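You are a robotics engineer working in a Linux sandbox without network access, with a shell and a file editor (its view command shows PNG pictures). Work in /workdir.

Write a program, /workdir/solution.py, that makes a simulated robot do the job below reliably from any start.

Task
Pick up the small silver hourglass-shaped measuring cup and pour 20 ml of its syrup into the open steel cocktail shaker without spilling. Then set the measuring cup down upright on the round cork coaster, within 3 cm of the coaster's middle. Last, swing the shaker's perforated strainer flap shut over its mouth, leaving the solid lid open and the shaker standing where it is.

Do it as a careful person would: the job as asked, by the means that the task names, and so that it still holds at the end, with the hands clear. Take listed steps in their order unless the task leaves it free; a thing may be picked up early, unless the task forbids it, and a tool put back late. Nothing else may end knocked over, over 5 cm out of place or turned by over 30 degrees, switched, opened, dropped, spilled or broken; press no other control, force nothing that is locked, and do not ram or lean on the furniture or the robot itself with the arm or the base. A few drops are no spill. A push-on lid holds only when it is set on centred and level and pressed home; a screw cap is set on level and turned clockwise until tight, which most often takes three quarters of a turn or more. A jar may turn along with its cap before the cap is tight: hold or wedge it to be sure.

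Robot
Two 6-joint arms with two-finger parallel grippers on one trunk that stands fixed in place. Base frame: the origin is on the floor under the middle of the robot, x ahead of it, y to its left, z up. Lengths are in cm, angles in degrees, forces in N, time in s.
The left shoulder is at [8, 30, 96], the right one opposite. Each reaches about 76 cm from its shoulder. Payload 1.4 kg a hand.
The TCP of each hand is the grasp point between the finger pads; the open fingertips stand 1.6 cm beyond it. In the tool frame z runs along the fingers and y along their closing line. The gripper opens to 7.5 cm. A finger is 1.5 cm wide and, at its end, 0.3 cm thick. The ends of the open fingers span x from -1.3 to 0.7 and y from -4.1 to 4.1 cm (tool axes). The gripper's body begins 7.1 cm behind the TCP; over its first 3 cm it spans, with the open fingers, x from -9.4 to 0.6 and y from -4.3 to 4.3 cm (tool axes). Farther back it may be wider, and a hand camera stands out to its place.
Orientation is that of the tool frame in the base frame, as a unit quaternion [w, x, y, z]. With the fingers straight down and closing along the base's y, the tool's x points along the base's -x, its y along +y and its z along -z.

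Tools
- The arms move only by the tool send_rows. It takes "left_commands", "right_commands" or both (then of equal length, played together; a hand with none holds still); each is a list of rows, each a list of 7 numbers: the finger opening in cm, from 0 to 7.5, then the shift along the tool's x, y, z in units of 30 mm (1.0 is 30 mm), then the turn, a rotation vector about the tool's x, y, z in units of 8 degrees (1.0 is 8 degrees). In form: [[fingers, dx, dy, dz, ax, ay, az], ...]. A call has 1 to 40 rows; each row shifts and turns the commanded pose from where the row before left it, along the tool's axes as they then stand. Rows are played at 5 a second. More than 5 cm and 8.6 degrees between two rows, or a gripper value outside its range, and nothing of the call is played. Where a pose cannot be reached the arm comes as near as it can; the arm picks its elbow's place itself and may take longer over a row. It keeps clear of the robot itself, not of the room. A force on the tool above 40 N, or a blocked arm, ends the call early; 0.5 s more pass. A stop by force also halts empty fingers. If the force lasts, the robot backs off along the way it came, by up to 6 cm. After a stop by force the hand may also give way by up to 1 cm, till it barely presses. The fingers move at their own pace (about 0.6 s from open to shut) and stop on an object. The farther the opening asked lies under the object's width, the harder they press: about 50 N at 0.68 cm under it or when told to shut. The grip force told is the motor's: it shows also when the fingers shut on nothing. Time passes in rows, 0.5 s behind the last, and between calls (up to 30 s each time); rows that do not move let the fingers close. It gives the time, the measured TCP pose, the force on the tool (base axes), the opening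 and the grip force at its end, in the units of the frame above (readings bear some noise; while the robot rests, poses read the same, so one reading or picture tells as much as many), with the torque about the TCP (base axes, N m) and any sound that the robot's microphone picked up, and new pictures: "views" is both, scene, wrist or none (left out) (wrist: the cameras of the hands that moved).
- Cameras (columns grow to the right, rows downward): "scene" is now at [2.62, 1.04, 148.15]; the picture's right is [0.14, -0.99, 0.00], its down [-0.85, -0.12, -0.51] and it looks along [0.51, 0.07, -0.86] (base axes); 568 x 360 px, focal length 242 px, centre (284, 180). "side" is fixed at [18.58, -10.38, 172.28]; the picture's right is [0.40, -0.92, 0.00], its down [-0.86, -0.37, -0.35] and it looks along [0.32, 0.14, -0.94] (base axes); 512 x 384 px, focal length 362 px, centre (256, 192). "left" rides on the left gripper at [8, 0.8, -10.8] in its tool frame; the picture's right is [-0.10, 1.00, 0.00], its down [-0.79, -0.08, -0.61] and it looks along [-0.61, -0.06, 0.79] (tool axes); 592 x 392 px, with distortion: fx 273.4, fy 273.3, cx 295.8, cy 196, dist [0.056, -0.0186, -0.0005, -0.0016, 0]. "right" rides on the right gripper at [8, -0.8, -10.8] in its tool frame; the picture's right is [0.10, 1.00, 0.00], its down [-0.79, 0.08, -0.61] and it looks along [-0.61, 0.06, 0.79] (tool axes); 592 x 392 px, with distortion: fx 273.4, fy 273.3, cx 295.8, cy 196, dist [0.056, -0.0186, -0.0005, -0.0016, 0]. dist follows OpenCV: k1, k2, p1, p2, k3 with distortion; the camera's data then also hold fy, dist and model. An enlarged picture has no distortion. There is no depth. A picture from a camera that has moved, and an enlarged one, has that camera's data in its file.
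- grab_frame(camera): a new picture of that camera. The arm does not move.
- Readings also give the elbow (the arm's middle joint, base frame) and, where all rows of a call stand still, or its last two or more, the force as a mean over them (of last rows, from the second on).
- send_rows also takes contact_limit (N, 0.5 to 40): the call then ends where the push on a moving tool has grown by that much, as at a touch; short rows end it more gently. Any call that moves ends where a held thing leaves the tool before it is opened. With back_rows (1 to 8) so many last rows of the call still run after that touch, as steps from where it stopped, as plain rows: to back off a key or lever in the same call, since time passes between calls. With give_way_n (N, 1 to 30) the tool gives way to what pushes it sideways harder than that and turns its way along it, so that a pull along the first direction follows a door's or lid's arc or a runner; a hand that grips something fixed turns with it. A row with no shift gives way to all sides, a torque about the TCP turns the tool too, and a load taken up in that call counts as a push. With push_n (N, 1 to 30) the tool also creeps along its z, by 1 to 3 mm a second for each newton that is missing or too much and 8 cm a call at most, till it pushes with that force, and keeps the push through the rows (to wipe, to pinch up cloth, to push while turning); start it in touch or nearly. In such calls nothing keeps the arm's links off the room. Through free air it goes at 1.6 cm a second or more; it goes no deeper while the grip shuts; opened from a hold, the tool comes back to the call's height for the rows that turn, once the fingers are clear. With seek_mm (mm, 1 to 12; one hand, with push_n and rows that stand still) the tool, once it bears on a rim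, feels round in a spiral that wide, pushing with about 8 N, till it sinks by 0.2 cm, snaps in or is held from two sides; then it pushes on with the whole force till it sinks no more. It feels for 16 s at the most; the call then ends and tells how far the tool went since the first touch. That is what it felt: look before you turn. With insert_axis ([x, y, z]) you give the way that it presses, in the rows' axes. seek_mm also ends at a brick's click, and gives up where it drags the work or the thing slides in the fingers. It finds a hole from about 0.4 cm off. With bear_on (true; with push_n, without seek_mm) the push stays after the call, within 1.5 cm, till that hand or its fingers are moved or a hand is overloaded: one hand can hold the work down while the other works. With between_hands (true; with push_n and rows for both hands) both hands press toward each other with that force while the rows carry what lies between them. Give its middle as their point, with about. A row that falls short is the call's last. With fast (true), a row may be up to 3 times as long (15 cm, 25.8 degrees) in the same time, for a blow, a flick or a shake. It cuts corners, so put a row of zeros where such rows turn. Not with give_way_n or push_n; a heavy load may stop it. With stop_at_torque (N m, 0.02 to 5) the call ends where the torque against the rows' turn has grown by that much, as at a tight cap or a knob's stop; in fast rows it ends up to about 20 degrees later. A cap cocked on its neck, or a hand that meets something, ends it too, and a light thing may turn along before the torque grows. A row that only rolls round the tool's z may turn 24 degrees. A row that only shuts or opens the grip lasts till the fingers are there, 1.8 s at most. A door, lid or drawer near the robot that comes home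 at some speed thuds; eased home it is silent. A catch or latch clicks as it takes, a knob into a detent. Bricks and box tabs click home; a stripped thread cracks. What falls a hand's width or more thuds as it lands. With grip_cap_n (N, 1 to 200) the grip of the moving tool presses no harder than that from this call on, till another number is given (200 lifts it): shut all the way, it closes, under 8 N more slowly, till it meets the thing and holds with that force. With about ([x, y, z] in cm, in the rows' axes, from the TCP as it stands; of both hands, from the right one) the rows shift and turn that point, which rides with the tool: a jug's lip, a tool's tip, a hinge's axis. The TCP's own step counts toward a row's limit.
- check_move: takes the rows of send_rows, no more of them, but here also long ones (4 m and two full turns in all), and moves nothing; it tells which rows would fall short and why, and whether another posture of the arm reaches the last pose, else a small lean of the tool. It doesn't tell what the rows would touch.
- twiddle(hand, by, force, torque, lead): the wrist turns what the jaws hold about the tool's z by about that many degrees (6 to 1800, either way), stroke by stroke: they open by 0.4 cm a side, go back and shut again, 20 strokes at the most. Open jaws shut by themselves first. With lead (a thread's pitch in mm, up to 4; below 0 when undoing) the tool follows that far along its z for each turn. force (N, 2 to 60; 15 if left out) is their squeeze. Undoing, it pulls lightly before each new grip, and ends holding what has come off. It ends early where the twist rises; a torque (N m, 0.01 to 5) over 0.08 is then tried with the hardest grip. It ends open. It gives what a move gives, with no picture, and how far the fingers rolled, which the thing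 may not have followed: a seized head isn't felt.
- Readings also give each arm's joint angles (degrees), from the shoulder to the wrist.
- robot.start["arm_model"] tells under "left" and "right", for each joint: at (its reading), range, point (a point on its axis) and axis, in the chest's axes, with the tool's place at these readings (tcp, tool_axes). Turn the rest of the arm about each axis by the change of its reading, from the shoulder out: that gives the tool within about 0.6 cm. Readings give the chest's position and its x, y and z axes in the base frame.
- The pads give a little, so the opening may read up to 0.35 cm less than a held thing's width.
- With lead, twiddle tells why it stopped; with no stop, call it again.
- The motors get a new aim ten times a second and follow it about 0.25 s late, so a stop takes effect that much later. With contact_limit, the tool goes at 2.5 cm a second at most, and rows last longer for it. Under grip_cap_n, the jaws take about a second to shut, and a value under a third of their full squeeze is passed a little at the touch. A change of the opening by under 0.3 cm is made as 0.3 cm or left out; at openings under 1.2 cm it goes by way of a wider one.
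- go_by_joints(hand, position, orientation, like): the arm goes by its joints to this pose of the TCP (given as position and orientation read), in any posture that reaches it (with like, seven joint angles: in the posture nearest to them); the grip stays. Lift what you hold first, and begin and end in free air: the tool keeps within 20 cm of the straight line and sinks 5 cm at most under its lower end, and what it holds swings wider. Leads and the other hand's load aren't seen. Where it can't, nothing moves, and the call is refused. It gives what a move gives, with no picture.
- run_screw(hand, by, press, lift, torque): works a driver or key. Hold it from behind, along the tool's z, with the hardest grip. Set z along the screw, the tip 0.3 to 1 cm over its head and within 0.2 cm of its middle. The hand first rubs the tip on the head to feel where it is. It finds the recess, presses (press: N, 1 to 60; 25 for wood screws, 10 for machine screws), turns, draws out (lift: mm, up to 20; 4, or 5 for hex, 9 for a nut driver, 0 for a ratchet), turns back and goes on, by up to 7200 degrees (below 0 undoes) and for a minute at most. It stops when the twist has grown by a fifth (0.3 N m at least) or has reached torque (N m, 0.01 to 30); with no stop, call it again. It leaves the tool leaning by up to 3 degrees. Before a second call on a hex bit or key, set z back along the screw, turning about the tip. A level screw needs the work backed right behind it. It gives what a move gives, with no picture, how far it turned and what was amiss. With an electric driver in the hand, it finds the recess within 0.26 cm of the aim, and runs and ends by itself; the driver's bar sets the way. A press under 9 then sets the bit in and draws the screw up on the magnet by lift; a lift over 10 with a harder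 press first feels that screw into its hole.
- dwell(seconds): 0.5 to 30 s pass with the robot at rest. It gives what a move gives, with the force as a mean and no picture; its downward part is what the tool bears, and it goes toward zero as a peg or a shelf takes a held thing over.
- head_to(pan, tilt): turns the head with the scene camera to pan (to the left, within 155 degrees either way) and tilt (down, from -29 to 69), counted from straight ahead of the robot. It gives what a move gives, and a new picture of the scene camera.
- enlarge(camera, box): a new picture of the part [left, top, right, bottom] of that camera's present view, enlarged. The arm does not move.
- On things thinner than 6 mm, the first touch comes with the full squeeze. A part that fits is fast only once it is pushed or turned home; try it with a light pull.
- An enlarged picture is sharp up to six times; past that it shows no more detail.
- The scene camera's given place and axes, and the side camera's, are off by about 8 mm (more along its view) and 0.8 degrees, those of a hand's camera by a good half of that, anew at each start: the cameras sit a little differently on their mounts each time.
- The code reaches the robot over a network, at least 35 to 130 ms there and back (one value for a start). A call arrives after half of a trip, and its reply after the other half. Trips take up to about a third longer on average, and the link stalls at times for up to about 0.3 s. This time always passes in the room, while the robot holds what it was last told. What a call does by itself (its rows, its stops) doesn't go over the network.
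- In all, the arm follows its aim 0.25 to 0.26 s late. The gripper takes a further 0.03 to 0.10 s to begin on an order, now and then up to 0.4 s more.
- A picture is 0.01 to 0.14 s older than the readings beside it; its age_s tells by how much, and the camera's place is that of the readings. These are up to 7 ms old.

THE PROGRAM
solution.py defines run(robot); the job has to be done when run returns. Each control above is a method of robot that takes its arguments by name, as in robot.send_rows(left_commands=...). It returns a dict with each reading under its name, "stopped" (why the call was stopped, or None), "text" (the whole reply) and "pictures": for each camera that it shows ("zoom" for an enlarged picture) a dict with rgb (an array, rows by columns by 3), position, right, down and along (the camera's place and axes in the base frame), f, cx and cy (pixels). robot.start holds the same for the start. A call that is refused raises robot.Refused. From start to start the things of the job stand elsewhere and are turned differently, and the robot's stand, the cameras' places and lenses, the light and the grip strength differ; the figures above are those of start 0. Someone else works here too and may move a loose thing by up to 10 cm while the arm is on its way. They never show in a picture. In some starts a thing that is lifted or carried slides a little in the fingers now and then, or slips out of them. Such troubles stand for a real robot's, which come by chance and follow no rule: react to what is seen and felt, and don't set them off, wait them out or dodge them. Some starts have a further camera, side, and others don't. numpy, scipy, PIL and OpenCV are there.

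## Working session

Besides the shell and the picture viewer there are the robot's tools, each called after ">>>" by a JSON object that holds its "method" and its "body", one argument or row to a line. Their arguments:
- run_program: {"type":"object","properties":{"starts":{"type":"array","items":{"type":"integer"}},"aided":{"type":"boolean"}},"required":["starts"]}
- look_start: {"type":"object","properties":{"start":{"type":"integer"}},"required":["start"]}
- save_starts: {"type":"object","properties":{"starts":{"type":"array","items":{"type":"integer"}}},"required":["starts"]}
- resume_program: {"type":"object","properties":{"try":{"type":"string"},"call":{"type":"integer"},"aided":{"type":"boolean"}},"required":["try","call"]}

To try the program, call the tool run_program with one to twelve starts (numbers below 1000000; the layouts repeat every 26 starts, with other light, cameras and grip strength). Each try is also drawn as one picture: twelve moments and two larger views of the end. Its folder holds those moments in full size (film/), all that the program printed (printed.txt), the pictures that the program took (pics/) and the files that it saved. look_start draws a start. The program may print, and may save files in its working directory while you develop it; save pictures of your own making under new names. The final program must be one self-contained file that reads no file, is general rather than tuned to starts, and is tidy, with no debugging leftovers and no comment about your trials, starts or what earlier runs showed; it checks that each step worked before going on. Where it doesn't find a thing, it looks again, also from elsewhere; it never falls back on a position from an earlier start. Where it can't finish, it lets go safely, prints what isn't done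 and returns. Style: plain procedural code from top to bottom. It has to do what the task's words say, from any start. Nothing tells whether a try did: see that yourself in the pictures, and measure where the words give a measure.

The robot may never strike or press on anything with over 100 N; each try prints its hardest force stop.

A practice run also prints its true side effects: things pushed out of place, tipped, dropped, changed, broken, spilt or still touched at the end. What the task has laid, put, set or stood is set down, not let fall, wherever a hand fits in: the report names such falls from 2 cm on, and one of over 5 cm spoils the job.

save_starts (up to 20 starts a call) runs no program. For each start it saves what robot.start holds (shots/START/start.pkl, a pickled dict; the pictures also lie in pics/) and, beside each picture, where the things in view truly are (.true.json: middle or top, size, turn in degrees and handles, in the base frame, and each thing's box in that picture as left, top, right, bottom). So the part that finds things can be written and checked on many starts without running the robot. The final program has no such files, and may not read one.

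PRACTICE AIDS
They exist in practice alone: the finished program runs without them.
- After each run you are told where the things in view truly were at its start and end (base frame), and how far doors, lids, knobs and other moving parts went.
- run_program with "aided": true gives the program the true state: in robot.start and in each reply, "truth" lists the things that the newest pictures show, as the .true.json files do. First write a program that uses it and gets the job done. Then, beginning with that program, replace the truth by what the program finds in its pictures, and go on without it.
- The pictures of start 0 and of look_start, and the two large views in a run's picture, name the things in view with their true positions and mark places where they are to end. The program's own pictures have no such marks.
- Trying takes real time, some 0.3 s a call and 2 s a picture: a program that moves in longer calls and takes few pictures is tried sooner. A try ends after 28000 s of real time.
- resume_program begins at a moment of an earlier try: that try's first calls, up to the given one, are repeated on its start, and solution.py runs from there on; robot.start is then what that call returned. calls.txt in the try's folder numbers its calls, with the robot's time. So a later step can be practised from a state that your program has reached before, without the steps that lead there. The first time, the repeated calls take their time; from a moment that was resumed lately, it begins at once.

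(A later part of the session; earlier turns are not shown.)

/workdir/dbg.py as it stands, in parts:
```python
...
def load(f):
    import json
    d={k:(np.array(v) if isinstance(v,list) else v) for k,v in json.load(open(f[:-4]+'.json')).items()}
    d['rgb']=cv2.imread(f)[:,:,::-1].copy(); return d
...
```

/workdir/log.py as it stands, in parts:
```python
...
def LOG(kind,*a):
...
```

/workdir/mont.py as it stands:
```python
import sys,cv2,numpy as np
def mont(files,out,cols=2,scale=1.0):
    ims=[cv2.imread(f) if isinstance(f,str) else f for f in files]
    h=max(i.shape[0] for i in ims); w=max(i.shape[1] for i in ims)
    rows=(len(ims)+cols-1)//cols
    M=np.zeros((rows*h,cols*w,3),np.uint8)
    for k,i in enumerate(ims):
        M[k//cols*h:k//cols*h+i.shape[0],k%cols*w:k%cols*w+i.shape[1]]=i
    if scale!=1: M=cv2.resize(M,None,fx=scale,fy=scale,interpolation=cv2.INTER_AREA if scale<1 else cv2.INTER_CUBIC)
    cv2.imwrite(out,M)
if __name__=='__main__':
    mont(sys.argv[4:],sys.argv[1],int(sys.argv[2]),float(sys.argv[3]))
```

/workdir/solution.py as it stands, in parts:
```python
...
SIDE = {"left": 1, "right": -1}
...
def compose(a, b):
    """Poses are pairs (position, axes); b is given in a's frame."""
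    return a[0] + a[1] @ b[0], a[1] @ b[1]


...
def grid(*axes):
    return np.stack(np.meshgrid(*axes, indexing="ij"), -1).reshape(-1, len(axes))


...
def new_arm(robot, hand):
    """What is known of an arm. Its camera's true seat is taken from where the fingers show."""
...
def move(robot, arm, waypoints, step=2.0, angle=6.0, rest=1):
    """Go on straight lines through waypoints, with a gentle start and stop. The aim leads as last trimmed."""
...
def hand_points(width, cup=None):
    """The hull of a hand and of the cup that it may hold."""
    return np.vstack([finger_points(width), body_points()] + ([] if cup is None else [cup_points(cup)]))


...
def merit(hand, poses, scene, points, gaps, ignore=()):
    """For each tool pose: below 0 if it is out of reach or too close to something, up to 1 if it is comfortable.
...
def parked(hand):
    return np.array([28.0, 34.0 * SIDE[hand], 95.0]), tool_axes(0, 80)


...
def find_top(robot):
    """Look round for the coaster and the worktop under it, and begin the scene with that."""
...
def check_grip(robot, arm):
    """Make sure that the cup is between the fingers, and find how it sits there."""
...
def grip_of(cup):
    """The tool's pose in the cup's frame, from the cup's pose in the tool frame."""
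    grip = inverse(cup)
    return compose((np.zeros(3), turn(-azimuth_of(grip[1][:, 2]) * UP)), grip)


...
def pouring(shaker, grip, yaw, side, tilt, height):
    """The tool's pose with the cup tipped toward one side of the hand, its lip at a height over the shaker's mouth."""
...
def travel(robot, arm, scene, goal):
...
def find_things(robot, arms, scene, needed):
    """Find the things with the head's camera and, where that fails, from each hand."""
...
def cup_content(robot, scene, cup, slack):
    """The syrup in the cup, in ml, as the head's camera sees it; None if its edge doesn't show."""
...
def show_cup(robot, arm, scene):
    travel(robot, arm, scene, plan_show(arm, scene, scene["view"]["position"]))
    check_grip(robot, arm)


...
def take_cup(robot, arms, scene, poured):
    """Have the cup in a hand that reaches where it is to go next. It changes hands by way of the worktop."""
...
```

```bash
cd /workdir; cat parts/70_job.py; cat log.py build.sh dbg.py dev.py
```

```text
# ---------------------------------------------------------------- the steps of the job


def travel(robot, arm, scene, goal):
    rating, route = plan_route(arm, scene, goal)
    LOG("route", rating, len(route), goal)
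    if rating < -0.1:
        raise Trouble(f"the {arm['hand']} hand has no clear way")
    arm["lead"], arm["way_back"] = ORIGIN, []
    move(robot, arm, route, step=3.0 if arm["cup"] is None else 2.0)


def park(robot, arm, scene):
    if np.linalg.norm(arm["pose"][0] - parked(arm["hand"])[0]) > 3:
        travel(robot, arm, scene, parked(arm["hand"]))


def standing(scene):
    return [name for name in THINGS if name in scene]


def find_things(robot, arms, scene, needed):
    """Find the things with the head's camera and, where that fails, from each hand."""
    missing = set(needed) - set(look_over(robot, scene, dict.fromkeys([*standing(scene), *needed, "glass"])))
    for arm in arms.values():
        if missing:
            lookout = parked(arm["hand"])[0] + 14 * UP
            toward = scene["top"][0] - lookout
            move(robot, arm, [(lookout, parked(arm["hand"])[1]), (lookout, tool_axes(azimuth_of(toward), 75))])
            for name in missing:
                scene.pop(name, None)
            missing -= set(survey(lambda points: hand_picture(robot, arm, points), scene, missing))
            move(robot, arm, [(lookout, parked(arm["hand"])[1]), parked(arm["hand"])])
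    if missing:
        raise Trouble(f"can't find the {' or the '.join(missing)}")


def undisturbed(robot, scene, names):
    """Check that nobody has moved the things. Gives the names of those that the head's camera sees."""
    found = look_over(robot, scene, names)
    for name, distance in found.items():
        if distance > 2.0:
            raise Trouble(f"the {name} has been moved")
    return found


def confirm(robot, arm, scene, name):
    """On arriving before a thing: see that all stands as planned, and take its exact place from the hand."""
    undisturbed(robot, scene, standing(scene))
    if not sight(robot, arm, scene, name, 4.0):
        raise Trouble(f"the hand's camera doesn't find the {name}")


def choose_hand(scene, poured):
    """The hand that is best for all that is left to do with the cup, or else for the next step."""
    grip, ratings = wanted_grip(), {}
    for hand in SIDE:
        steps = [plan_stand(hand, scene, scene["cup"], grip)[0], plan_stand(hand, scene, scene["coaster"], grip)[0]]
        if not poured:
            steps.insert(1, plan_pour(hand, scene, grip)[0])
        ratings[hand] = max(min(steps), 0) + min(*steps[:2], 0.02) + 0.01 * sum(np.maximum(steps, 0))
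        LOG("hand", hand, np.array(steps))
    return max(ratings, key=ratings.get)


def pick_up(robot, arm, scene):
    grip = wanted_grip()
    rating, yaw = plan_stand(arm["hand"], scene, scene["cup"], grip)
    if rating < -0.1:
        raise Trouble("the cup is out of reach")
    set_fingers(robot, arm, 7.5)
    travel(robot, arm, scene, beside(scene["cup"], grip, yaw, 9, 5))
    confirm(robot, arm, scene, "cup")
    arm["way_back"] = [beside(scene["cup"], grip, yaw, 4.5, 1.5), beside(scene["cup"], grip, yaw, 9, 5)]
    for back, up, within in (4.5, 1.5, 0.4), (0, 0.2, 0.25):
        go_to(robot, arm, beside(scene["cup"], grip, yaw, back, up), within=within, angle=1.5)
        if not sight(robot, arm, scene, "cup", 1.5):
            raise Trouble("the cup has gone from before the fingers")
    go_to(robot, arm, beside(scene["cup"], grip, yaw), within=0.2, angle=1.5)
    set_fingers(robot, arm, 0.0, 8, grip_cap_n=GRIP_FORCE)
    arm["cup"] = compose(inverse(arm["pose"]), scene["cup"])
    check_grip(robot, arm)
    arm["way_back"] = []
    move(robot, arm, [beside(scene.pop("cup"), grip, yaw, 0, 5)], step=0.8)
    check_grip(robot, arm)


def volume_at(level):
    return float(np.interp(level, LEVELS, VOLUMES))


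def tilt_leaving(volume):
    return float(np.interp(volume, KEPT[::-1], KEPT_TILTS[::-1]))


def cup_content(robot, scene, cup, slack):
    """The syrup in the cup, in ml, as the head's camera sees it; None if its edge doesn't show."""
    volumes = []
    for _ in range(3):
        pic = head_picture(robot, scene, round_about("cup", cup[0]))
        cup, quality = locate(pic, cup_outline, cup, slack, slack, [slack, slack, 0.01])
        level, strength = syrup_level(pic, cup)
        LOG("level", level, strength, quality, pic, cup_outline, cup)
        if quality > 0.4 and strength > 0.2:
            volumes.append(volume_at(level))
    return float(np.median(volumes)) if volumes else None


def tipped(arm, scene, plan, tilt):
    yaw, side, heights = plan
    return pouring(scene["shaker"], grip_of(arm["cup"]), yaw, side, tilt, np.interp(tilt, POUR_TILTS, heights))


def pour(robot, arm, scene, tilt):
    """Tip the cup over the shaker's mouth up to a tilt, as the hand's camera measures it against the shaker."""
    plan = plan_pour(arm["hand"], scene, grip_of(arm["cup"]))[1]
    target = placed(scene["shaker"], shaker_outline(np.array([0, 0, 50.0]))[0][::6])
    travel(robot, arm, scene, plan_view(arm, scene, target, [GRIP_PITCH], tipped(arm, scene, plan, 0)))
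    check_grip(robot, arm)
    confirm(robot, arm, scene, "shaker")
    rating, plan = plan_pour(arm["hand"], scene, grip_of(arm["cup"]))
    LOG("pour", rating, np.hstack(plan))
    if rating < -0.15:
        raise Trouble("the shaker is out of reach")
    travel(robot, arm, scene, tipped(arm, scene, plan, 0))
    check_grip(robot, arm)
    now = 0
    for stop, angle in (POUR_TILTS[1], 4.0), (40, 1.5), (tilt - 8, 1.5), (tilt - 1.5, 1.2):
        arm["way_back"] = [tipped(arm, scene, plan, t) for t in np.linspace(now, 0, 6)]
        move(robot, arm, [tipped(arm, scene, plan, t) for t in np.linspace(now, stop, 5)[1:]], 0.8, angle)
        now = stop
        seen_from_above = stop == POUR_TILTS[1] and undisturbed(robot, scene, ["shaker"])
        check_grip(robot, arm)
        if not (sight(robot, arm, scene, "shaker", 2.0) or seen_from_above or stop > POUR_TILTS[1]):
            raise Trouble("the shaker doesn't show under the cup")
        go_to(robot, arm, tipped(arm, scene, plan, now), within=0.5, angle=1.5)
        LOG("tilt", now, angle_between(compose(arm["pose"], arm["cup"])[1][:, 2], scene["shaker"][1][:, 2]))
    go_to(robot, arm, tipped(arm, scene, plan, tilt), within=0.6, angle=0.7)
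    play(robot, arm, [arm["aim"]] * 20)
    LOG("tilt", tilt, angle_between(compose(arm["pose"], arm["cup"])[1][:, 2], scene["shaker"][1][:, 2]))
    move(robot, arm, [tipped(arm, scene, plan, t) for t in np.linspace(tilt, 0, 8)[1:]], 1.2, 4.0)
    arm["way_back"] = []


def show_cup(robot, arm, scene):
    travel(robot, arm, scene, plan_show(arm, scene, scene["view"]["position"]))
    check_grip(robot, arm)


def standing_grip(arm):
    """The grip on the cup; if the cup has swung in the fingers, one that keeps the hand's camera off the top."""
    grip = grip_of(arm["cup"])
    short = max(GRIP_PITCH - 3 - (angle_between(grip[1][:, 2], UP) - 90), 0)
    return compose((np.zeros(3), turn(short * LEFT)), grip)


def set_down(robot, arm, scene, foot):
    rating, yaw = plan_stand(arm["hand"], scene, foot, standing_grip(arm))
    if rating < -0.15:
        raise Trouble("the place for the cup is out of reach")
    travel(robot, arm, scene, beside(foot, standing_grip(arm), yaw, 0, 5))
    check_grip(robot, arm)
    undisturbed(robot, scene, ["coaster"])
    grip = standing_grip(arm)
    arm["way_back"] = [beside(foot, grip, yaw, 0, 5)]
    go_to(robot, arm, beside(foot, grip, yaw, 0, 1.8), within=0.4)
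    press_down(robot, arm, beside(foot, grip, yaw)[0][2])
    scene["cup"] = compose(arm["pose"], arm["cup"])[0], foot[1]
    arm["cup"], arm["way_back"] = None, []
    set_fingers(robot, arm, 7.5)
    move(robot, arm, [beside(scene["cup"], grip, yaw, *offset) for offset in ((4.5, 1.5), (9, 5))], step=1.2)


def put_on_coaster(robot, arm, scene):
    grip = standing_grip(arm)
    near = beside(scene["coaster"], grip, plan_stand(arm["hand"], scene, scene["coaster"], grip)[1], 5, 5)
    target = placed(scene["coaster"], coaster_outline(None)[0][::4])
    travel(robot, arm, scene, plan_view(arm, scene, target, GRIP_PITCH + np.array([10, 20]), near))
    check_grip(robot, arm)
    confirm(robot, arm, scene, "coaster")
    set_down(robot, arm, scene, scene["coaster"])


def read_opening(robot, scene):
    """Measure the strainer's angle with the head's camera."""
    pic = head_picture(robot, scene, ball(scene["shaker"][0] + 2 * UP, 10))
    shaker, _ = locate(pic, outline_of(scene, "shaker"), scene["shaker"], 1.0, 1.0, [1, 1, 2])
    angle, score = strainer_angle(pic, shaker)
    LOG("opening", angle, score, pic, lambda eye: shaker_outline(eye, angle), shaker)
    scene["opening"] = angle


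def push_strainer(robot, arms, scene):
    """One stroke of the shut fingers that swings the strainer toward the mouth."""
    plans = {hand: plan_push(hand, scene) for hand in SIDE}
    hand = min(plans, key=lambda hand: plans[hand][0])
    arm = arms[hand]
    set_fingers(robot, arm, 0.0, 6)
    target = placed(scene["shaker"], shaker_outline(np.array([0, 0, 50.0]), scene["opening"])[0][::6])
    pitch = angle_between(plans[hand][1][0][1][:, 2], UP) - 90
    travel(robot, arm, scene, plan_view(arm, scene, target, pitch + np.array([0, 10, 20]), plans[hand][1][0]))
    confirm(robot, arm, scene, "shaker")
    cost, poses, end = plan_push(hand, scene)
    LOG("push", hand, cost, end, *DBG)
    if cost > 25:
        raise Trouble("the strainer is out of reach")
    poses = [plan_clearing(hand, scene, poses[0]), *poses, plan_clearing(hand, dict(scene, opening=end), poses[-1])]
    stroke = [compose(inverse(scene["shaker"]), pose) for pose in poses]
    travel(robot, arm, scene, poses[0])
    trim(robot, arm, poses[0], 0.4)
    seen_from_above = "shaker" in look_over(robot, dict(scene), ["shaker"])
    if not (sight(robot, arm, scene, "shaker", 1.5) or seen_from_above):
        raise Trouble("the shaker has gone from before the fingers")
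    poses = [compose(scene["shaker"], pose) for pose in stroke]
    for k, pose in enumerate(poses[1:-2], 1):
        arm["way_back"] = poses[:k][::-1]
        go_to(robot, arm, pose, 0.8, within=0.35, angle=2.0)
    if end == 0:
        press_down(robot, arm, poses[-3][0][2])
    scene["opening"], arm["way_back"] = end, []
    move(robot, arm, poses[-2:], step=0.8)
    park(robot, arm, scene)


def recover(robot, arms, scene):
    """After a trouble: back out of any tight place, let go of what isn't held well, and clear the view."""
    for arm in arms.values():
        if arm["cup"] is not None:
            try:
                check_grip(robot, arm)
            except Trouble:
                arm["cup"] = None
                set_fingers(robot, arm, 7.5)
        way_back, arm["way_back"] = arm["way_back"], []
        if way_back:
            move(robot, arm, way_back, 1.2, 4.0)
        if arm["cup"] is None:
            park(robot, arm, scene)
        else:
            show_cup(robot, arm, scene)


def holder(arms):
    return next((arm for arm in arms.values() if arm["cup"] is not None), None)


def take_cup(robot, arms, scene, poured):
    """Have the cup in a hand that reaches where it is to go next. It changes hands by way of the worktop."""
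    def rating(hand):
        return plan_stand(hand, scene, scene["coaster"], wanted_grip())[0] if poured else plan_pour(hand, scene, wanted_grip())[0]

    arm = holder(arms)
    if arm and rating(arm["hand"]) < min(rating(OTHER[arm["hand"]]), 0):
        set_down(robot, arm, scene, plan_rest(scene, SIDE))
        park(robot, arm, scene)
        find_things(robot, arms, scene, ["cup"])
    if not holder(arms):
        pick_up(robot, arms[choose_hand(scene, poured)], scene)
    return holder(arms)


def pour_dose(robot, arms, scene, job):
    if "keep" not in job:
        content = cup_content(robot, scene, scene["cup"], 0.5)
        if content is None:
            raise Trouble("the syrup's level doesn't show")
        job["keep"] = job["aim"] = content - DOSE
    arm = take_cup(robot, arms, scene, False)
    pour(robot, arm, scene, tilt_leaving(job["aim"]))
    show_cup(robot, arm, scene)
    left = cup_content(robot, scene, compose(arm["pose"], arm["cup"]), 3.0)
    LOG("left", left, job["keep"])
    if left is not None and left > job["keep"] + 2.0:
        job["aim"] -= 0.7 * (left - job["keep"])
        raise Trouble(f"{left - job['keep']:.1f} ml are still to be poured")


def leave_cup(robot, arms, scene, job):
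    if holder(arms) or off_centre(scene) > 2.0:
        arm = take_cup(robot, arms, scene, True)
        put_on_coaster(robot, arm, scene)
        park(robot, arm, scene)
        find_things(robot, arms, scene, ["coaster", "cup"])
    if off_centre(scene) > 2.0:
        raise Trouble("the cup stands off the coaster's middle")


def off_centre(scene):
    return np.linalg.norm((scene["cup"][0] - scene["coaster"][0])[:2])


def shut_strainer(robot, arms, scene, job):
    read_opening(robot, scene)
    for _ in range(3):
        if scene["opening"] > 3:
            push_strainer(robot, arms, scene)
            read_opening(robot, scene)
    if scene["opening"] > 3:
        raise Trouble("the strainer still stands open")


def run(robot):
    arms = {hand: new_arm(robot, hand) for hand in SIDE}
    steps = [(pour_dose, "pouring 20 ml"), (leave_cup, "setting the cup on the coaster"), (shut_strainer, "shutting the strainer")]
    scene, job = None, {}
    for attempt in range(8):
        try:
            if scene is None:
                for hand, arm in arms.items():
                    move(robot, arm, [parked(hand)], step=3.0)
                scene = find_top(robot)
            elif "shaker" in scene:
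                recover(robot, arms, scene)
            if holder(arms):
                look_over(robot, scene, standing(scene))
            else:
                find_things(robot, arms, scene, ["shaker", "coaster", "cup"])
            while steps:
                steps[0][0](robot, arms, scene, job)
                steps.pop(0)
            print("Done.")
            return
        except (Trouble, robot.Refused) as trouble:
            print(f"Trouble: {trouble}")
    print("Not done:", ", ".join(text for _, text in steps))
import time as _time
_LOG={'n':0,'t':0,'truth':{},'f':None}
def LOG(kind,*a):
    if _LOG['f'] is None: _LOG['f']=open('log.txt','w'); np.set_printoptions(precision=2,suppress=True,linewidth=200)
    a=list(a)
    if kind=='rows':
        hand,n,r=a; _LOG['t']=r['time']; _LOG['reply']=r
        extra=[l for l in r['text'].split('\n') if 'reach' in l or 'heard' in l]
        a=[hand[0],n,np.array(r[hand+'_position']),'F',np.array(r[hand+'_contact_force']),'w',r[hand+'_gripper_width'],'q',np.array(r[hand+'_joint angles']).round(),r['stopped'] or '',*extra]
    elif len(a)>=3 and isinstance(a[-3],dict):
        pic,outline,pose=a[-3:]; _LOG['n']+=1; a=a[:-3]+['lean',np.degrees(pose[1][:2,2]),'#%d'%_LOG['n']]
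        im=draw(pic,[(outline_at(pic,outline,pose)[0],(0,255,0))])
        if 'mask' in pic: im[pic['mask']>0,2]=np.minimum(im[pic['mask']>0,2].astype(int)+50,255)
        cv2.imwrite(f"fit{_LOG['n']:02d}_{kind}.jpg",im)
        if kind=='level':
            import pickle; pickle.dump(({k:v for k,v in pic.items() if isinstance(k,str) and k!='gradient'},pose),open(f"level{_LOG['n']:02d}.pkl",'wb'))
    f=lambda x: f'{x:.2f}' if isinstance(x,(float,np.floating)) else (f'{x[0]} z{x[1][:,2]}' if isinstance(x,tuple) and len(x)==2 and np.shape(x[1])==(3,3) else str(x))
    print(f"{_LOG['t']:.0f}",kind,*map(f,a),file=_LOG['f'],flush=True)
_run=run
def run(robot):
    enlarge=robot.enlarge
    def spy(**k):
        r=enlarge(**k)
        for t in r.get('truth',[]): _LOG['truth'][t['name']]=t
        j=truth(r,'jigger')
        if j and k['camera']!='scene': LOG('   true cup',j['centre'],j['tilt'])
        return r
    try: robot.enlarge=spy
    except Exception as e: print('no spy',e)
    t=_time.time(); _run(robot); print('real',round(_time.time()-t),'s')
#!/bin/bash
# dev build: parts + logging (+ optional experiment file)
cd /workdir; cat parts/*.py dbg.py log.py $1 > solution.py; python3 -m py_compile solution.py && python3 -m pyflakes solution.py 2>/dev/null
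def truth(r,name):
    for t in r.get('truth',[]):
        if t['name']==name: return t
def true_shaker(r):
    t=truth(r,'left cocktail shaker'); return np.array(t['centre'])*[1,1,0]-1.55*heading(t['yaw']+90)+87.8*UP,t['yaw']+40
def draw(pic,sets,scale=1,gamma=.7):
    im=cv2.resize((255*(pic['rgb'][:,:,::-1]/255.)**gamma).astype(np.uint8),None,fx=scale,fy=scale,interpolation=cv2.INTER_CUBIC)
    for P,c in sets:
        for u in (project(pic,P)+.5)*scale-.5:
            if abs(u).max()<1e4: cv2.circle(im,(int(u[0]*16),int(u[1]*16)),12,c,-1,cv2.LINE_AA,4)
    return im
def load(f):
    import json
    d={k:(np.array(v) if isinstance(v,list) else v) for k,v in json.load(open(f[:-4]+'.json')).items()}
    d['rgb']=cv2.imread(f)[:,:,::-1].copy(); return d
def show(pic,outline,pose,name,n=[0]):
    n[0]+=1; cv2.imwrite(f'fit{n[0]:02d}_{name}.png',draw(pic,[(outline_at(pic,outline,pose)[0],(0,255,0))]))

import glob,json,time,pickle,sys
exec(''.join(open(f).read() for f in sorted(glob.glob('parts/*.py'))))
exec(open('dbg.py').read())
def LOG(*a): pass
from layouts import lay
from mont import mont
def truth_scene(i):
    L=lay(i); d=L['T']['glasswasher program dial']; yaw=azimuth_of(d['axis'])
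    F=turn(yaw*UP); c=np.array(d['centre'])*[1,1,0]+F@(turn(-45*UP)@np.array([54.6-28.3,5.6+8.4,0]))+72*UP
    sc=dict(top=(c+F@[0,-.4,0],F),shaker=(L['S'],turn(L['sig']*UP)),cup=(L['J'],np.eye(3)),coaster=(L['C'],np.eye(3)),opening=102.,offset=np.zeros(3))
    if L['G'] is not None: sc['glass']=(L['G'],np.eye(3))
    return sc
np.set_printoptions(precision=2,suppress=True,linewidth=170)
```

View /workdir/runs/013_start3/film.png

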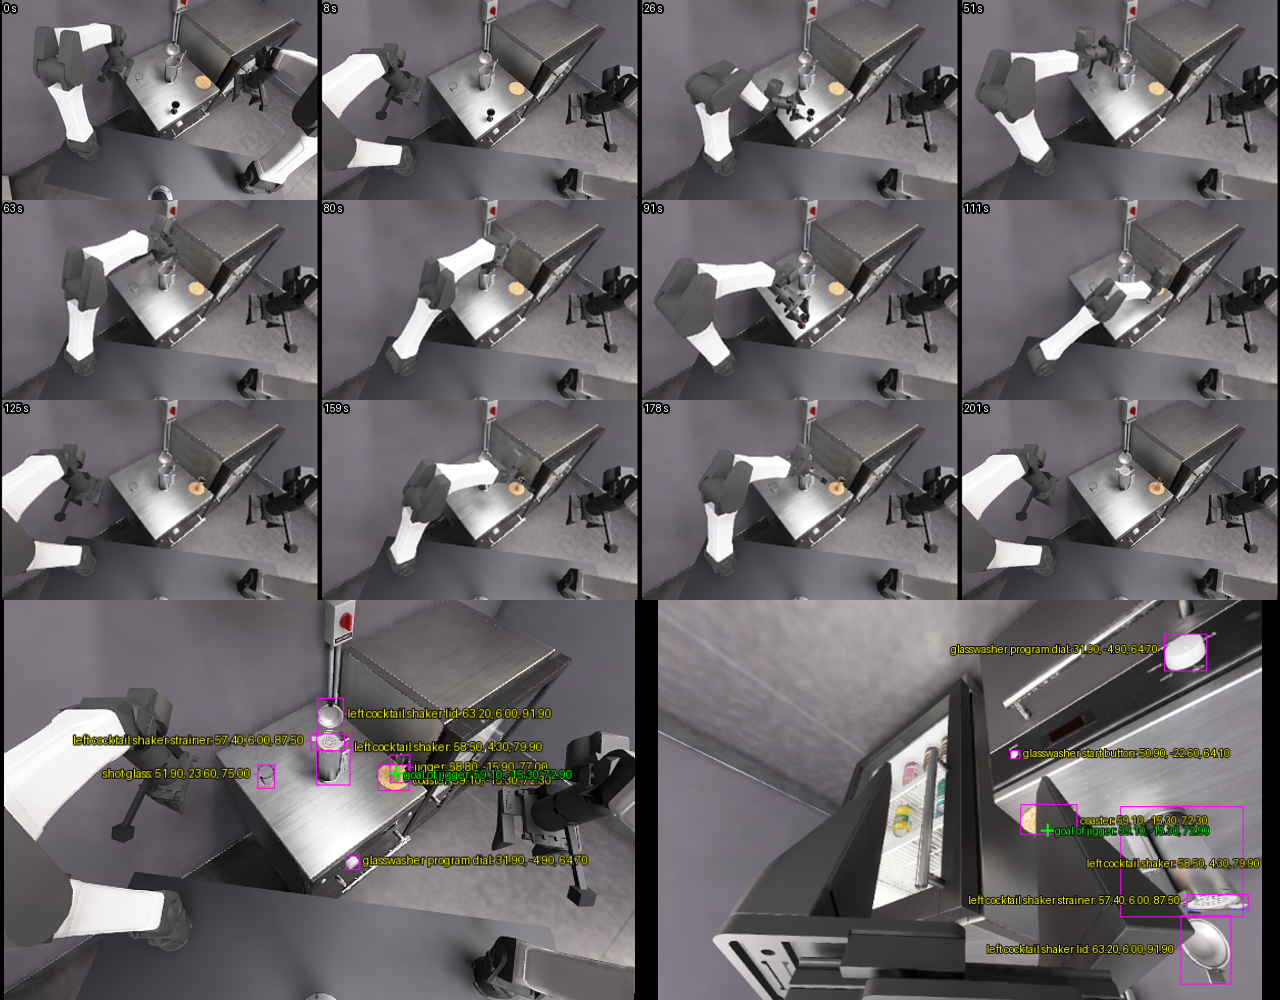

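```bash
cd /workdir; cut -c1-190 runs/013_start3/log.txt | grep -v ' rows '; cat runs/013_start3/printed.txt | tail
```

```text
5 survey shaker [57.21  5.84 87.8 ] 0.65
5 survey coaster [ 58.66 -15.    72.6 ] 0.97
5 survey cup [35.56 -0.3  72.  ] 0.68
5 survey glass [51.36 24.18 72.  ] 0.79
5 level 7.93 0.52 0.68 lean [ 0.4  -0.07] #1
5 level 7.91 0.56 0.75 lean [ 0.46 -0.07] #2
5 level 7.92 0.54 0.74 lean [ 0.49 -0.06] #3
5 hand left [1.   0.84 1.  ]
5 hand right [1.   0.44 1.  ]
5 route 0.79 3 [34.74  9.16 84.9 ] z[ 0.08 -0.94 -0.34]
18 survey shaker [57.21  5.84 87.8 ] 0.65
18 survey cup [35.57 -0.3  72.  ] 0.68
18 survey coaster [ 58.66 -15.    72.6 ] 0.97
18 survey glass [51.37 24.19 72.  ] 0.72
18    true cup [36.1, -0.4, 76.4] 0
18 sight cup [ 0.18 -1.05  0.91] 0.77 lean [-0.72  0.58] #4
26    true cup [36.1, -0.4, 76.4] 0
26 sight cup [-0.15  0.3  -0.08] 0.74 lean [0.03 0.84] #5
29    true cup [36.1, -0.4, 76.4] 0
29 sight cup [-0.01  0.12 -0.07] 0.78 lean [0.21 1.16] #6
34    true cup [36.1, -0.4, 76.4] 0
34 grip [ 7.22 -0.01  3.09] z[-0.93  0.01 -0.36] 0.76 lean [0.58 2.16] #7
37    true cup [35.7, -0.2, 80.3] 2
37 grip [ 7.21 -0.04  3.16] z[-0.93  0.01 -0.37] 0.74 lean [1.71 1.93] #8
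37 route 1.00 4 [63.53 23.97 89.5 ] z[ 0.65 -0.67 -0.37]
44    true cup [63.6, 23.2, 85.7] 3
44 grip [7.26 0.01 3.06] z[-0.94  0.01 -0.35] 0.66 lean [ 1.44 -0.46] #9
44 survey shaker [57.22  5.2  88.56] 0.66
44 survey coaster [ 58.67 -15.63  73.36] 0.97
44 survey glass [51.37 23.56 72.76] 0.78
44    true cup [63.6, 23.2, 85.6] 3
44 sight shaker [-0.19  0.05  0.21] 0.73 lean [-1.76  1.15] #10
44 pour 0.63 [-45.87 -45.    12.    11.    10.     9.     8.     7.     6.  ]
44 route 0.47 3 [55.07  9.92 99.69] z[ 0.66 -0.68 -0.32]
51    true cup [55.1, 10.2, 95.0] 1
51 grip [7.25 0.02 3.08] z[-0.93  0.   -0.35] 0.73 lean [-1.38  0.32] #11
53 survey shaker [57.02  5.24 88.77] 0.58
53    true cup [56.3, 10.2, 95.2] 18
53 grip [7.18 0.07 3.18] z[-0.93 -0.   -0.37] 0.73 lean [ -2.26 -15.91] #12
53    true cup [56.3, 10.2, 95.2] 18
53 sight shaker [ 0.44 -0.32 -0.14] 0.70 lean [-1.25  0.88] #13
57 tilt 18.00 18.14
61    true cup [57.1, 10.5, 95.4] 41
61 grip [7.14 0.06 3.29] z[-0.92  0.   -0.39] 0.66 lean [ -1.86 -35.25] #14
61    true cup [57.1, 10.5, 95.4] 41
61 sight shaker [ 0.11 -0.04 -0.26] 0.75 lean [0.07 1.93] #15
63 tilt 40 40.35
68    true cup [57.6, 10.8, 95.7] 68
68 grip [7.11 0.07 3.32] z[-0.92  0.   -0.4 ] 0.63 lean [ -1.02 -51.44] #16
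68    true cup [57.6, 10.8, 95.7] 68
68 sight shaker [-0.09  0.08 -0.2 ] 0.71 lean [-0.39  2.89] #17
69 tilt 67.09 67.23
72    true cup [57.6, 10.9, 95.5] 74
72 grip [7.05 0.09 3.41] z[-0.91  0.   -0.41] 0.68 lean [ -1.29 -53.52] #18
72    true cup [57.6, 10.9, 95.5] 74
72 sight shaker [ 0.05 -0.01 -0.23] 0.75 lean [-0.23  2.99] #19
74 tilt 73.59 73.30
80 tilt 75.09 74.91
85 route 0.63 4 [26.01  2.26 93.83] z[-0.46 -0.79 -0.41]
91    true cup [26.5, 2.9, 89.8] 6
91 grip [7.15 0.07 3.28] z[-0.92  0.   -0.4 ] 0.59 lean [-0.68 -1.59] #20
91 level 4.10 0.42 0.51 lean [-1.33 -2.26] #21
91 level 3.94 0.37 0.51 lean [-1.34 -2.29] #22
91 level 3.89 0.39 0.51 lean [-1.74 -2.45] #23
91 left 0.75 3.77
91 route 1.00 1 [46.86 -3.46 86.07] z[ 0.7   0.19 -0.69]
98    true cup [45.6, -2.9, 82.7] 22
98 grip [7.2  0.03 3.14] z[-0.93 -0.   -0.37] 0.62 lean [20.81  5.63] #24
98 survey shaker [47.09 -4.46 87.94] 0.23
98 survey shaker [66.58  5.62 87.94] 0.22
98 survey coaster [ 59.   -15.89  72.74] 0.44
98 survey coaster [ 47.88 -12.49  72.74] 0.23
98 survey glass [53.75 20.01 72.14] 0.14
98 survey glass [60.23 27.1  72.14] 0.16
98    true cup [45.6, -2.9, 82.7] 22
98 sight coaster [ 0.04 -0.5   0.61] 0.98 lean [-0.47  2.95] #25
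98 route 0.99 3 [ 58.67 -15.65  86.17] z[ 0.88 -0.34 -0.35]
105    true cup [58.3, -15.7, 82.0] 1
105 grip [7.14 0.06 3.27] z[-0.92 -0.01 -0.39] 0.69 lean [-1.38  2.86] #26
105 survey coaster [ 54.34 -20.85  73.35] 0.30
105 survey coaster [47.13 -6.04 73.35] 0.15
114 pressed [1.86 1.77 1.28 0.98 0.51 0.44 0.3  0.3 ]
120 route 0.77 1 [28. 34. 95.] z[ 0.17  0.   -0.98]
125 survey shaker [57.58  4.46 88.55] 0.65
125 survey cup [ 59.05 -17.03  73.35] 0.64
125 survey coaster [ 59.03 -16.37  73.35] 0.87
125 survey glass [51.73 22.81 72.75] 0.78
125 opening 99.00 0.45 lean [ 0.63 -0.32] #27
140 route 0.85 1 [50.23 -9.28 91.51] z[ 0.68 -0.08 -0.73]
145 survey shaker [53.33 16.85 88.55] 0.11
145 survey shaker [68.67  5.38 88.55] 0.22
145 survey cup [ 59.07 -17.03  73.35] 0.44
145 survey cup [ 69.22 -11.73  72.75] 0.14
145 survey coaster [ 59.04 -16.38  73.35] 0.75
145 survey glass [49.49 15.37 72.75] 0.23
145 survey glass [55.01 35.41 72.75] 0.22
145    true cup [58.8, -15.9, 77.0] 0
145 sight shaker [-0.41  0.31 -0.9 ] 0.59 lean [0.11 2.13] #28
145 push left 0.09 0.00 [1. 1. 1. 1. 1. 1. 1. 1. 1. 1. 1. 1. 1.] ['8500', '8500', '8500', '8500', '8500', '8500', '8500', '8500', '8500', '8500', '8500']
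145 route 0.92 1 [51.86 -8.33 96.26] z[ 0.79 -0.09 -0.6 ]
161 survey shaker [65.75 -6.84 87.65] 0.17
161 survey shaker [46.5   5.34 87.65] 0.16
161    true cup [58.8, -15.9, 77.0] 0
161 sight shaker [0.44 0.34 0.26] 0.59 lean [0.37 3.47] #29
192 pressed [ 0.14  0.13  0.09 -0.01]
197 route 0.77 1 [28. 34. 95.] z[ 0.17  0.   -0.98]
201 opening 0.00 0.42 lean [0.6  2.68] #30
solution.py:323: RuntimeWarning: divide by zero encountered in scalar divide
  cosine = (r0 + (r1 - r0) / (z1 - z0) * (eye[2] - z0)) / np.hypot(eye[0], eye[1])
Done.
real 436 s
```

```bash
cd /workdir; python3 mont.py v/a.png 3 0.8 runs/013_start3/fit01_level.jpg runs/013_start3/fit21_level.jpg runs/013_start3/fit20_grip.jpg runs/013_start3/fit18_grip.jpg runs/013_start3/fit19_sight.jpg runs/013_start3/fit30_opening.jpg; cat e12.py
```

```text
def run(robot):
    pose=read_pose(robot.start,'left')
    arm={"hand":'left',"aim":pose,"pose":pose,"reply":robot.start,"opening":0.0}
    a=(np.array([42.,5,92]),tool_axes(-40,20))
    move(robot,arm,[shifted(pose,6*UP),a])
    b=(a[0],turn(-112*heading(-40))@a[1])
    move(robot,arm,[b],angle=2.5,rest=15)
    print(arm['reply']['text'][:600])
    move(robot,arm,[a])
```

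View /workdir/v/a.png

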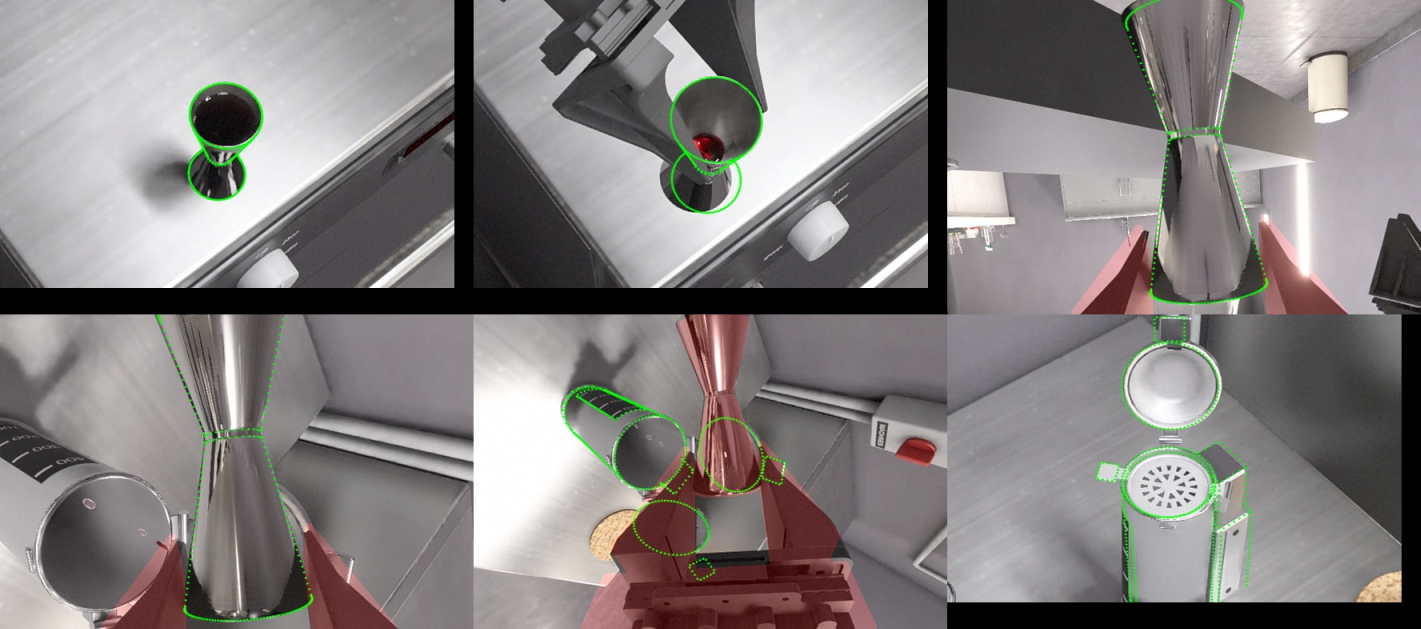

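```bash
cd /workdir; sed -n 20,100p runs/013_start3/calls.txt | cut -c1-150; cat runs/012_start3/printed.txt | head -30; cat shots/3/pics/000_scene.true.json | python3 -c "
import json,sys
for t in json.load(sys.stdin): print(t)" | cut -c1-400
```

```text
20 19.6 s enlarge
21 25.6 s send_rows
22 25.6 s enlarge
23 27.8 s send_rows
24 28.8 s send_rows
25 28.8 s enlarge
26 30.2 s send_rows
27 33.9 s send_rows
28 34.0 s enlarge
29 36.6 s send_rows
30 36.6 s enlarge
31 43.6 s send_rows
32 43.6 s enlarge
33 43.8 s enlarge
34 43.9 s enlarge
35 44.7 s enlarge
36 45.0 s enlarge
37 45.1 s enlarge
38 51.1 s send_rows
39 51.1 s enlarge
40 53.3 s send_rows
41 53.4 s enlarge
42 53.5 s enlarge
43 54.2 s enlarge
44 54.3 s enlarge
45 56.0 s send_rows
46 56.9 s send_rows
47 61.1 s send_rows
48 61.1 s enlarge
49 61.2 s enlarge
50 62.7 s send_rows
51 67.7 s send_rows
52 67.7 s enlarge
53 67.8 s enlarge
54 69.3 s send_rows
55 71.7 s send_rows
56 71.8 s enlarge
57 71.8 s enlarge
58 73.1 s send_rows
59 74.0 s send_rows
60 75.0 s send_rows
61 79.6 s send_rows
62 84.8 s send_rows
63 90.6 s send_rows
64 90.7 s enlarge
65 90.7 s enlarge
66 91.1 s enlarge
67 91.5 s enlarge
68 97.8 s send_rows
69 97.8 s enlarge
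70 97.9 s enlarge
71 98.1 s enlarge
72 98.7 s enlarge
73 99.3 s enlarge
74 99.4 s enlarge
75 99.6 s enlarge
76 99.7 s enlarge
77 99.8 s enlarge
78 104.6 s send_rows
79 104.7 s enlarge
80 104.7 s enlarge
81 104.9 s enlarge
82 105.0 s enlarge
83 106.8 s send_rows
84 107.7 s send_rows
85 108.7 s send_rows
86 109.6 s send_rows
87 110.6 s send_rows
88 111.5 s send_rows
89 112.5 s send_rows
90 113.5 s send_rows
91 114.4 s send_rows
92 115.4 s send_rows
93 116.9 s send_rows
94 120.0 s send_rows
95 124.9 s send_rows
96 125.0 s enlarge
97 125.1 s enlarge
98 126.0 s enlarge
99 126.2 s enlarge
100 126.4 s enlarge
time: 30.0
left_position: [42.2, 4.75, 92.93]
left_orientation: [-0.158, 0.203, -0.677, 0.69]
left_contact_force: [-1.7, 0.6, 1.0]
left_wrist_torque: [0.07, 0.0, 0.05]
left_gripper_width: 4.18
left_finger_force: 25.6
left_joint angles: [15.2, 38.2, 0.0, 138.9, -87.3, 44.9, 93.9]
left_elbow: [23.71, 25.18, 116.72]
left hand out of reach, approached as far as the arm can: row 2 (row 2: joint 4 at its end (1 is at the shoulder); short by 0.2 cm and 3.0 degrees)
right_position: [39.66, -30.16, 88.42]
right_orientation: [-0.002, -0.001, 1.0, 0.0]
right_contact_force: [-0.1, -0.1, 0.1]
right_wrist_t
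time_s
things
```

```bash
cd /workdir; python3 - <<'E'
import re
s=open('parts/20_vision.py').read()
s=s.replace("/ np.hypot(eye[0], eye[1])\n","/ max(np.hypot(eye[0], eye[1]), 1e-6)\n")
open('parts/20_vision.py','w').write(s)
E
cat > ecommon.py <<'E'
def begin(robot):
    arms = {hand: new_arm(robot, hand) for hand in SIDE}
    for hand, arm in arms.items(): move(robot, arm, [parked(hand)], step=3.0)
    scene = find_top(robot)
    find_things(robot, arms, scene, ["shaker", "coaster", "cup"])
    return arms,scene
def plan_dump(arm,scene,top=112):
    grip=grip_of(arm['cup']); best=(-9,)
    for x,y,z,yaw,side in grid([34,40,46],SIDE[arm['hand']]*np.array([-4,4,12]),[98,104],SIDE[arm['hand']]*np.array([-70,-50,-30,-10]),[-90,90]):
        lip=np.array([x,y,z])
        if min(np.linalg.norm((lip-scene[k][0])[:2]) for k in ('shaker','glass') if k in scene)<11: continue
        f=lambda t,lip=lip,yaw=yaw,side=side: pouring((lip,np.eye(3)),grip,yaw,side,t,0)
        r=merit(arm['hand'],[f(t) for t in np.linspace(0,top,7)],scene,hand_points(4.2,arm['cup']),(1.5,5)).min()-.002*x
        if r>best[0]: best=(r,f)
    LOG('dump plan',best[0]); return best[1]
def dump(robot,arm,scene,top=112):
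    f=plan_dump(arm,scene,top)
    travel(robot,arm,scene,f(0))
    move(robot,arm,[f(t) for t in np.linspace(0,top,12)[1:]],1.2,3.0,rest=20)
    check_grip(robot,arm)
    move(robot,arm,[f(t) for t in np.linspace(top,0,12)[1:]],1.2,6.0)
def level_pics(robot,arm,scene):
    cup_content(robot, scene, compose(arm["pose"], arm["cup"]), 3.0)
E
cat > x1.py <<'E'
def run(robot):
    arms,scene=begin(robot)
    cup_content(robot, scene, scene["cup"], 0.5)
    arm=take_cup(robot,arms,scene,False)
    show_cup(robot,arm,scene); level_pics(robot,arm,scene)
    dump(robot,arm,scene)
E
cat > build.sh <<'E'
#!/bin/bash
# dev build: parts + (optional experiment files) + logging
cd /workdir; cat parts/*.py dbg.py "$@" log.py > solution.py; python3 -m py_compile solution.py && python3 -m pyflakes solution.py 2>/dev/null
E
./build.sh ecommon.py x1.py
```

```text
(no output)
```

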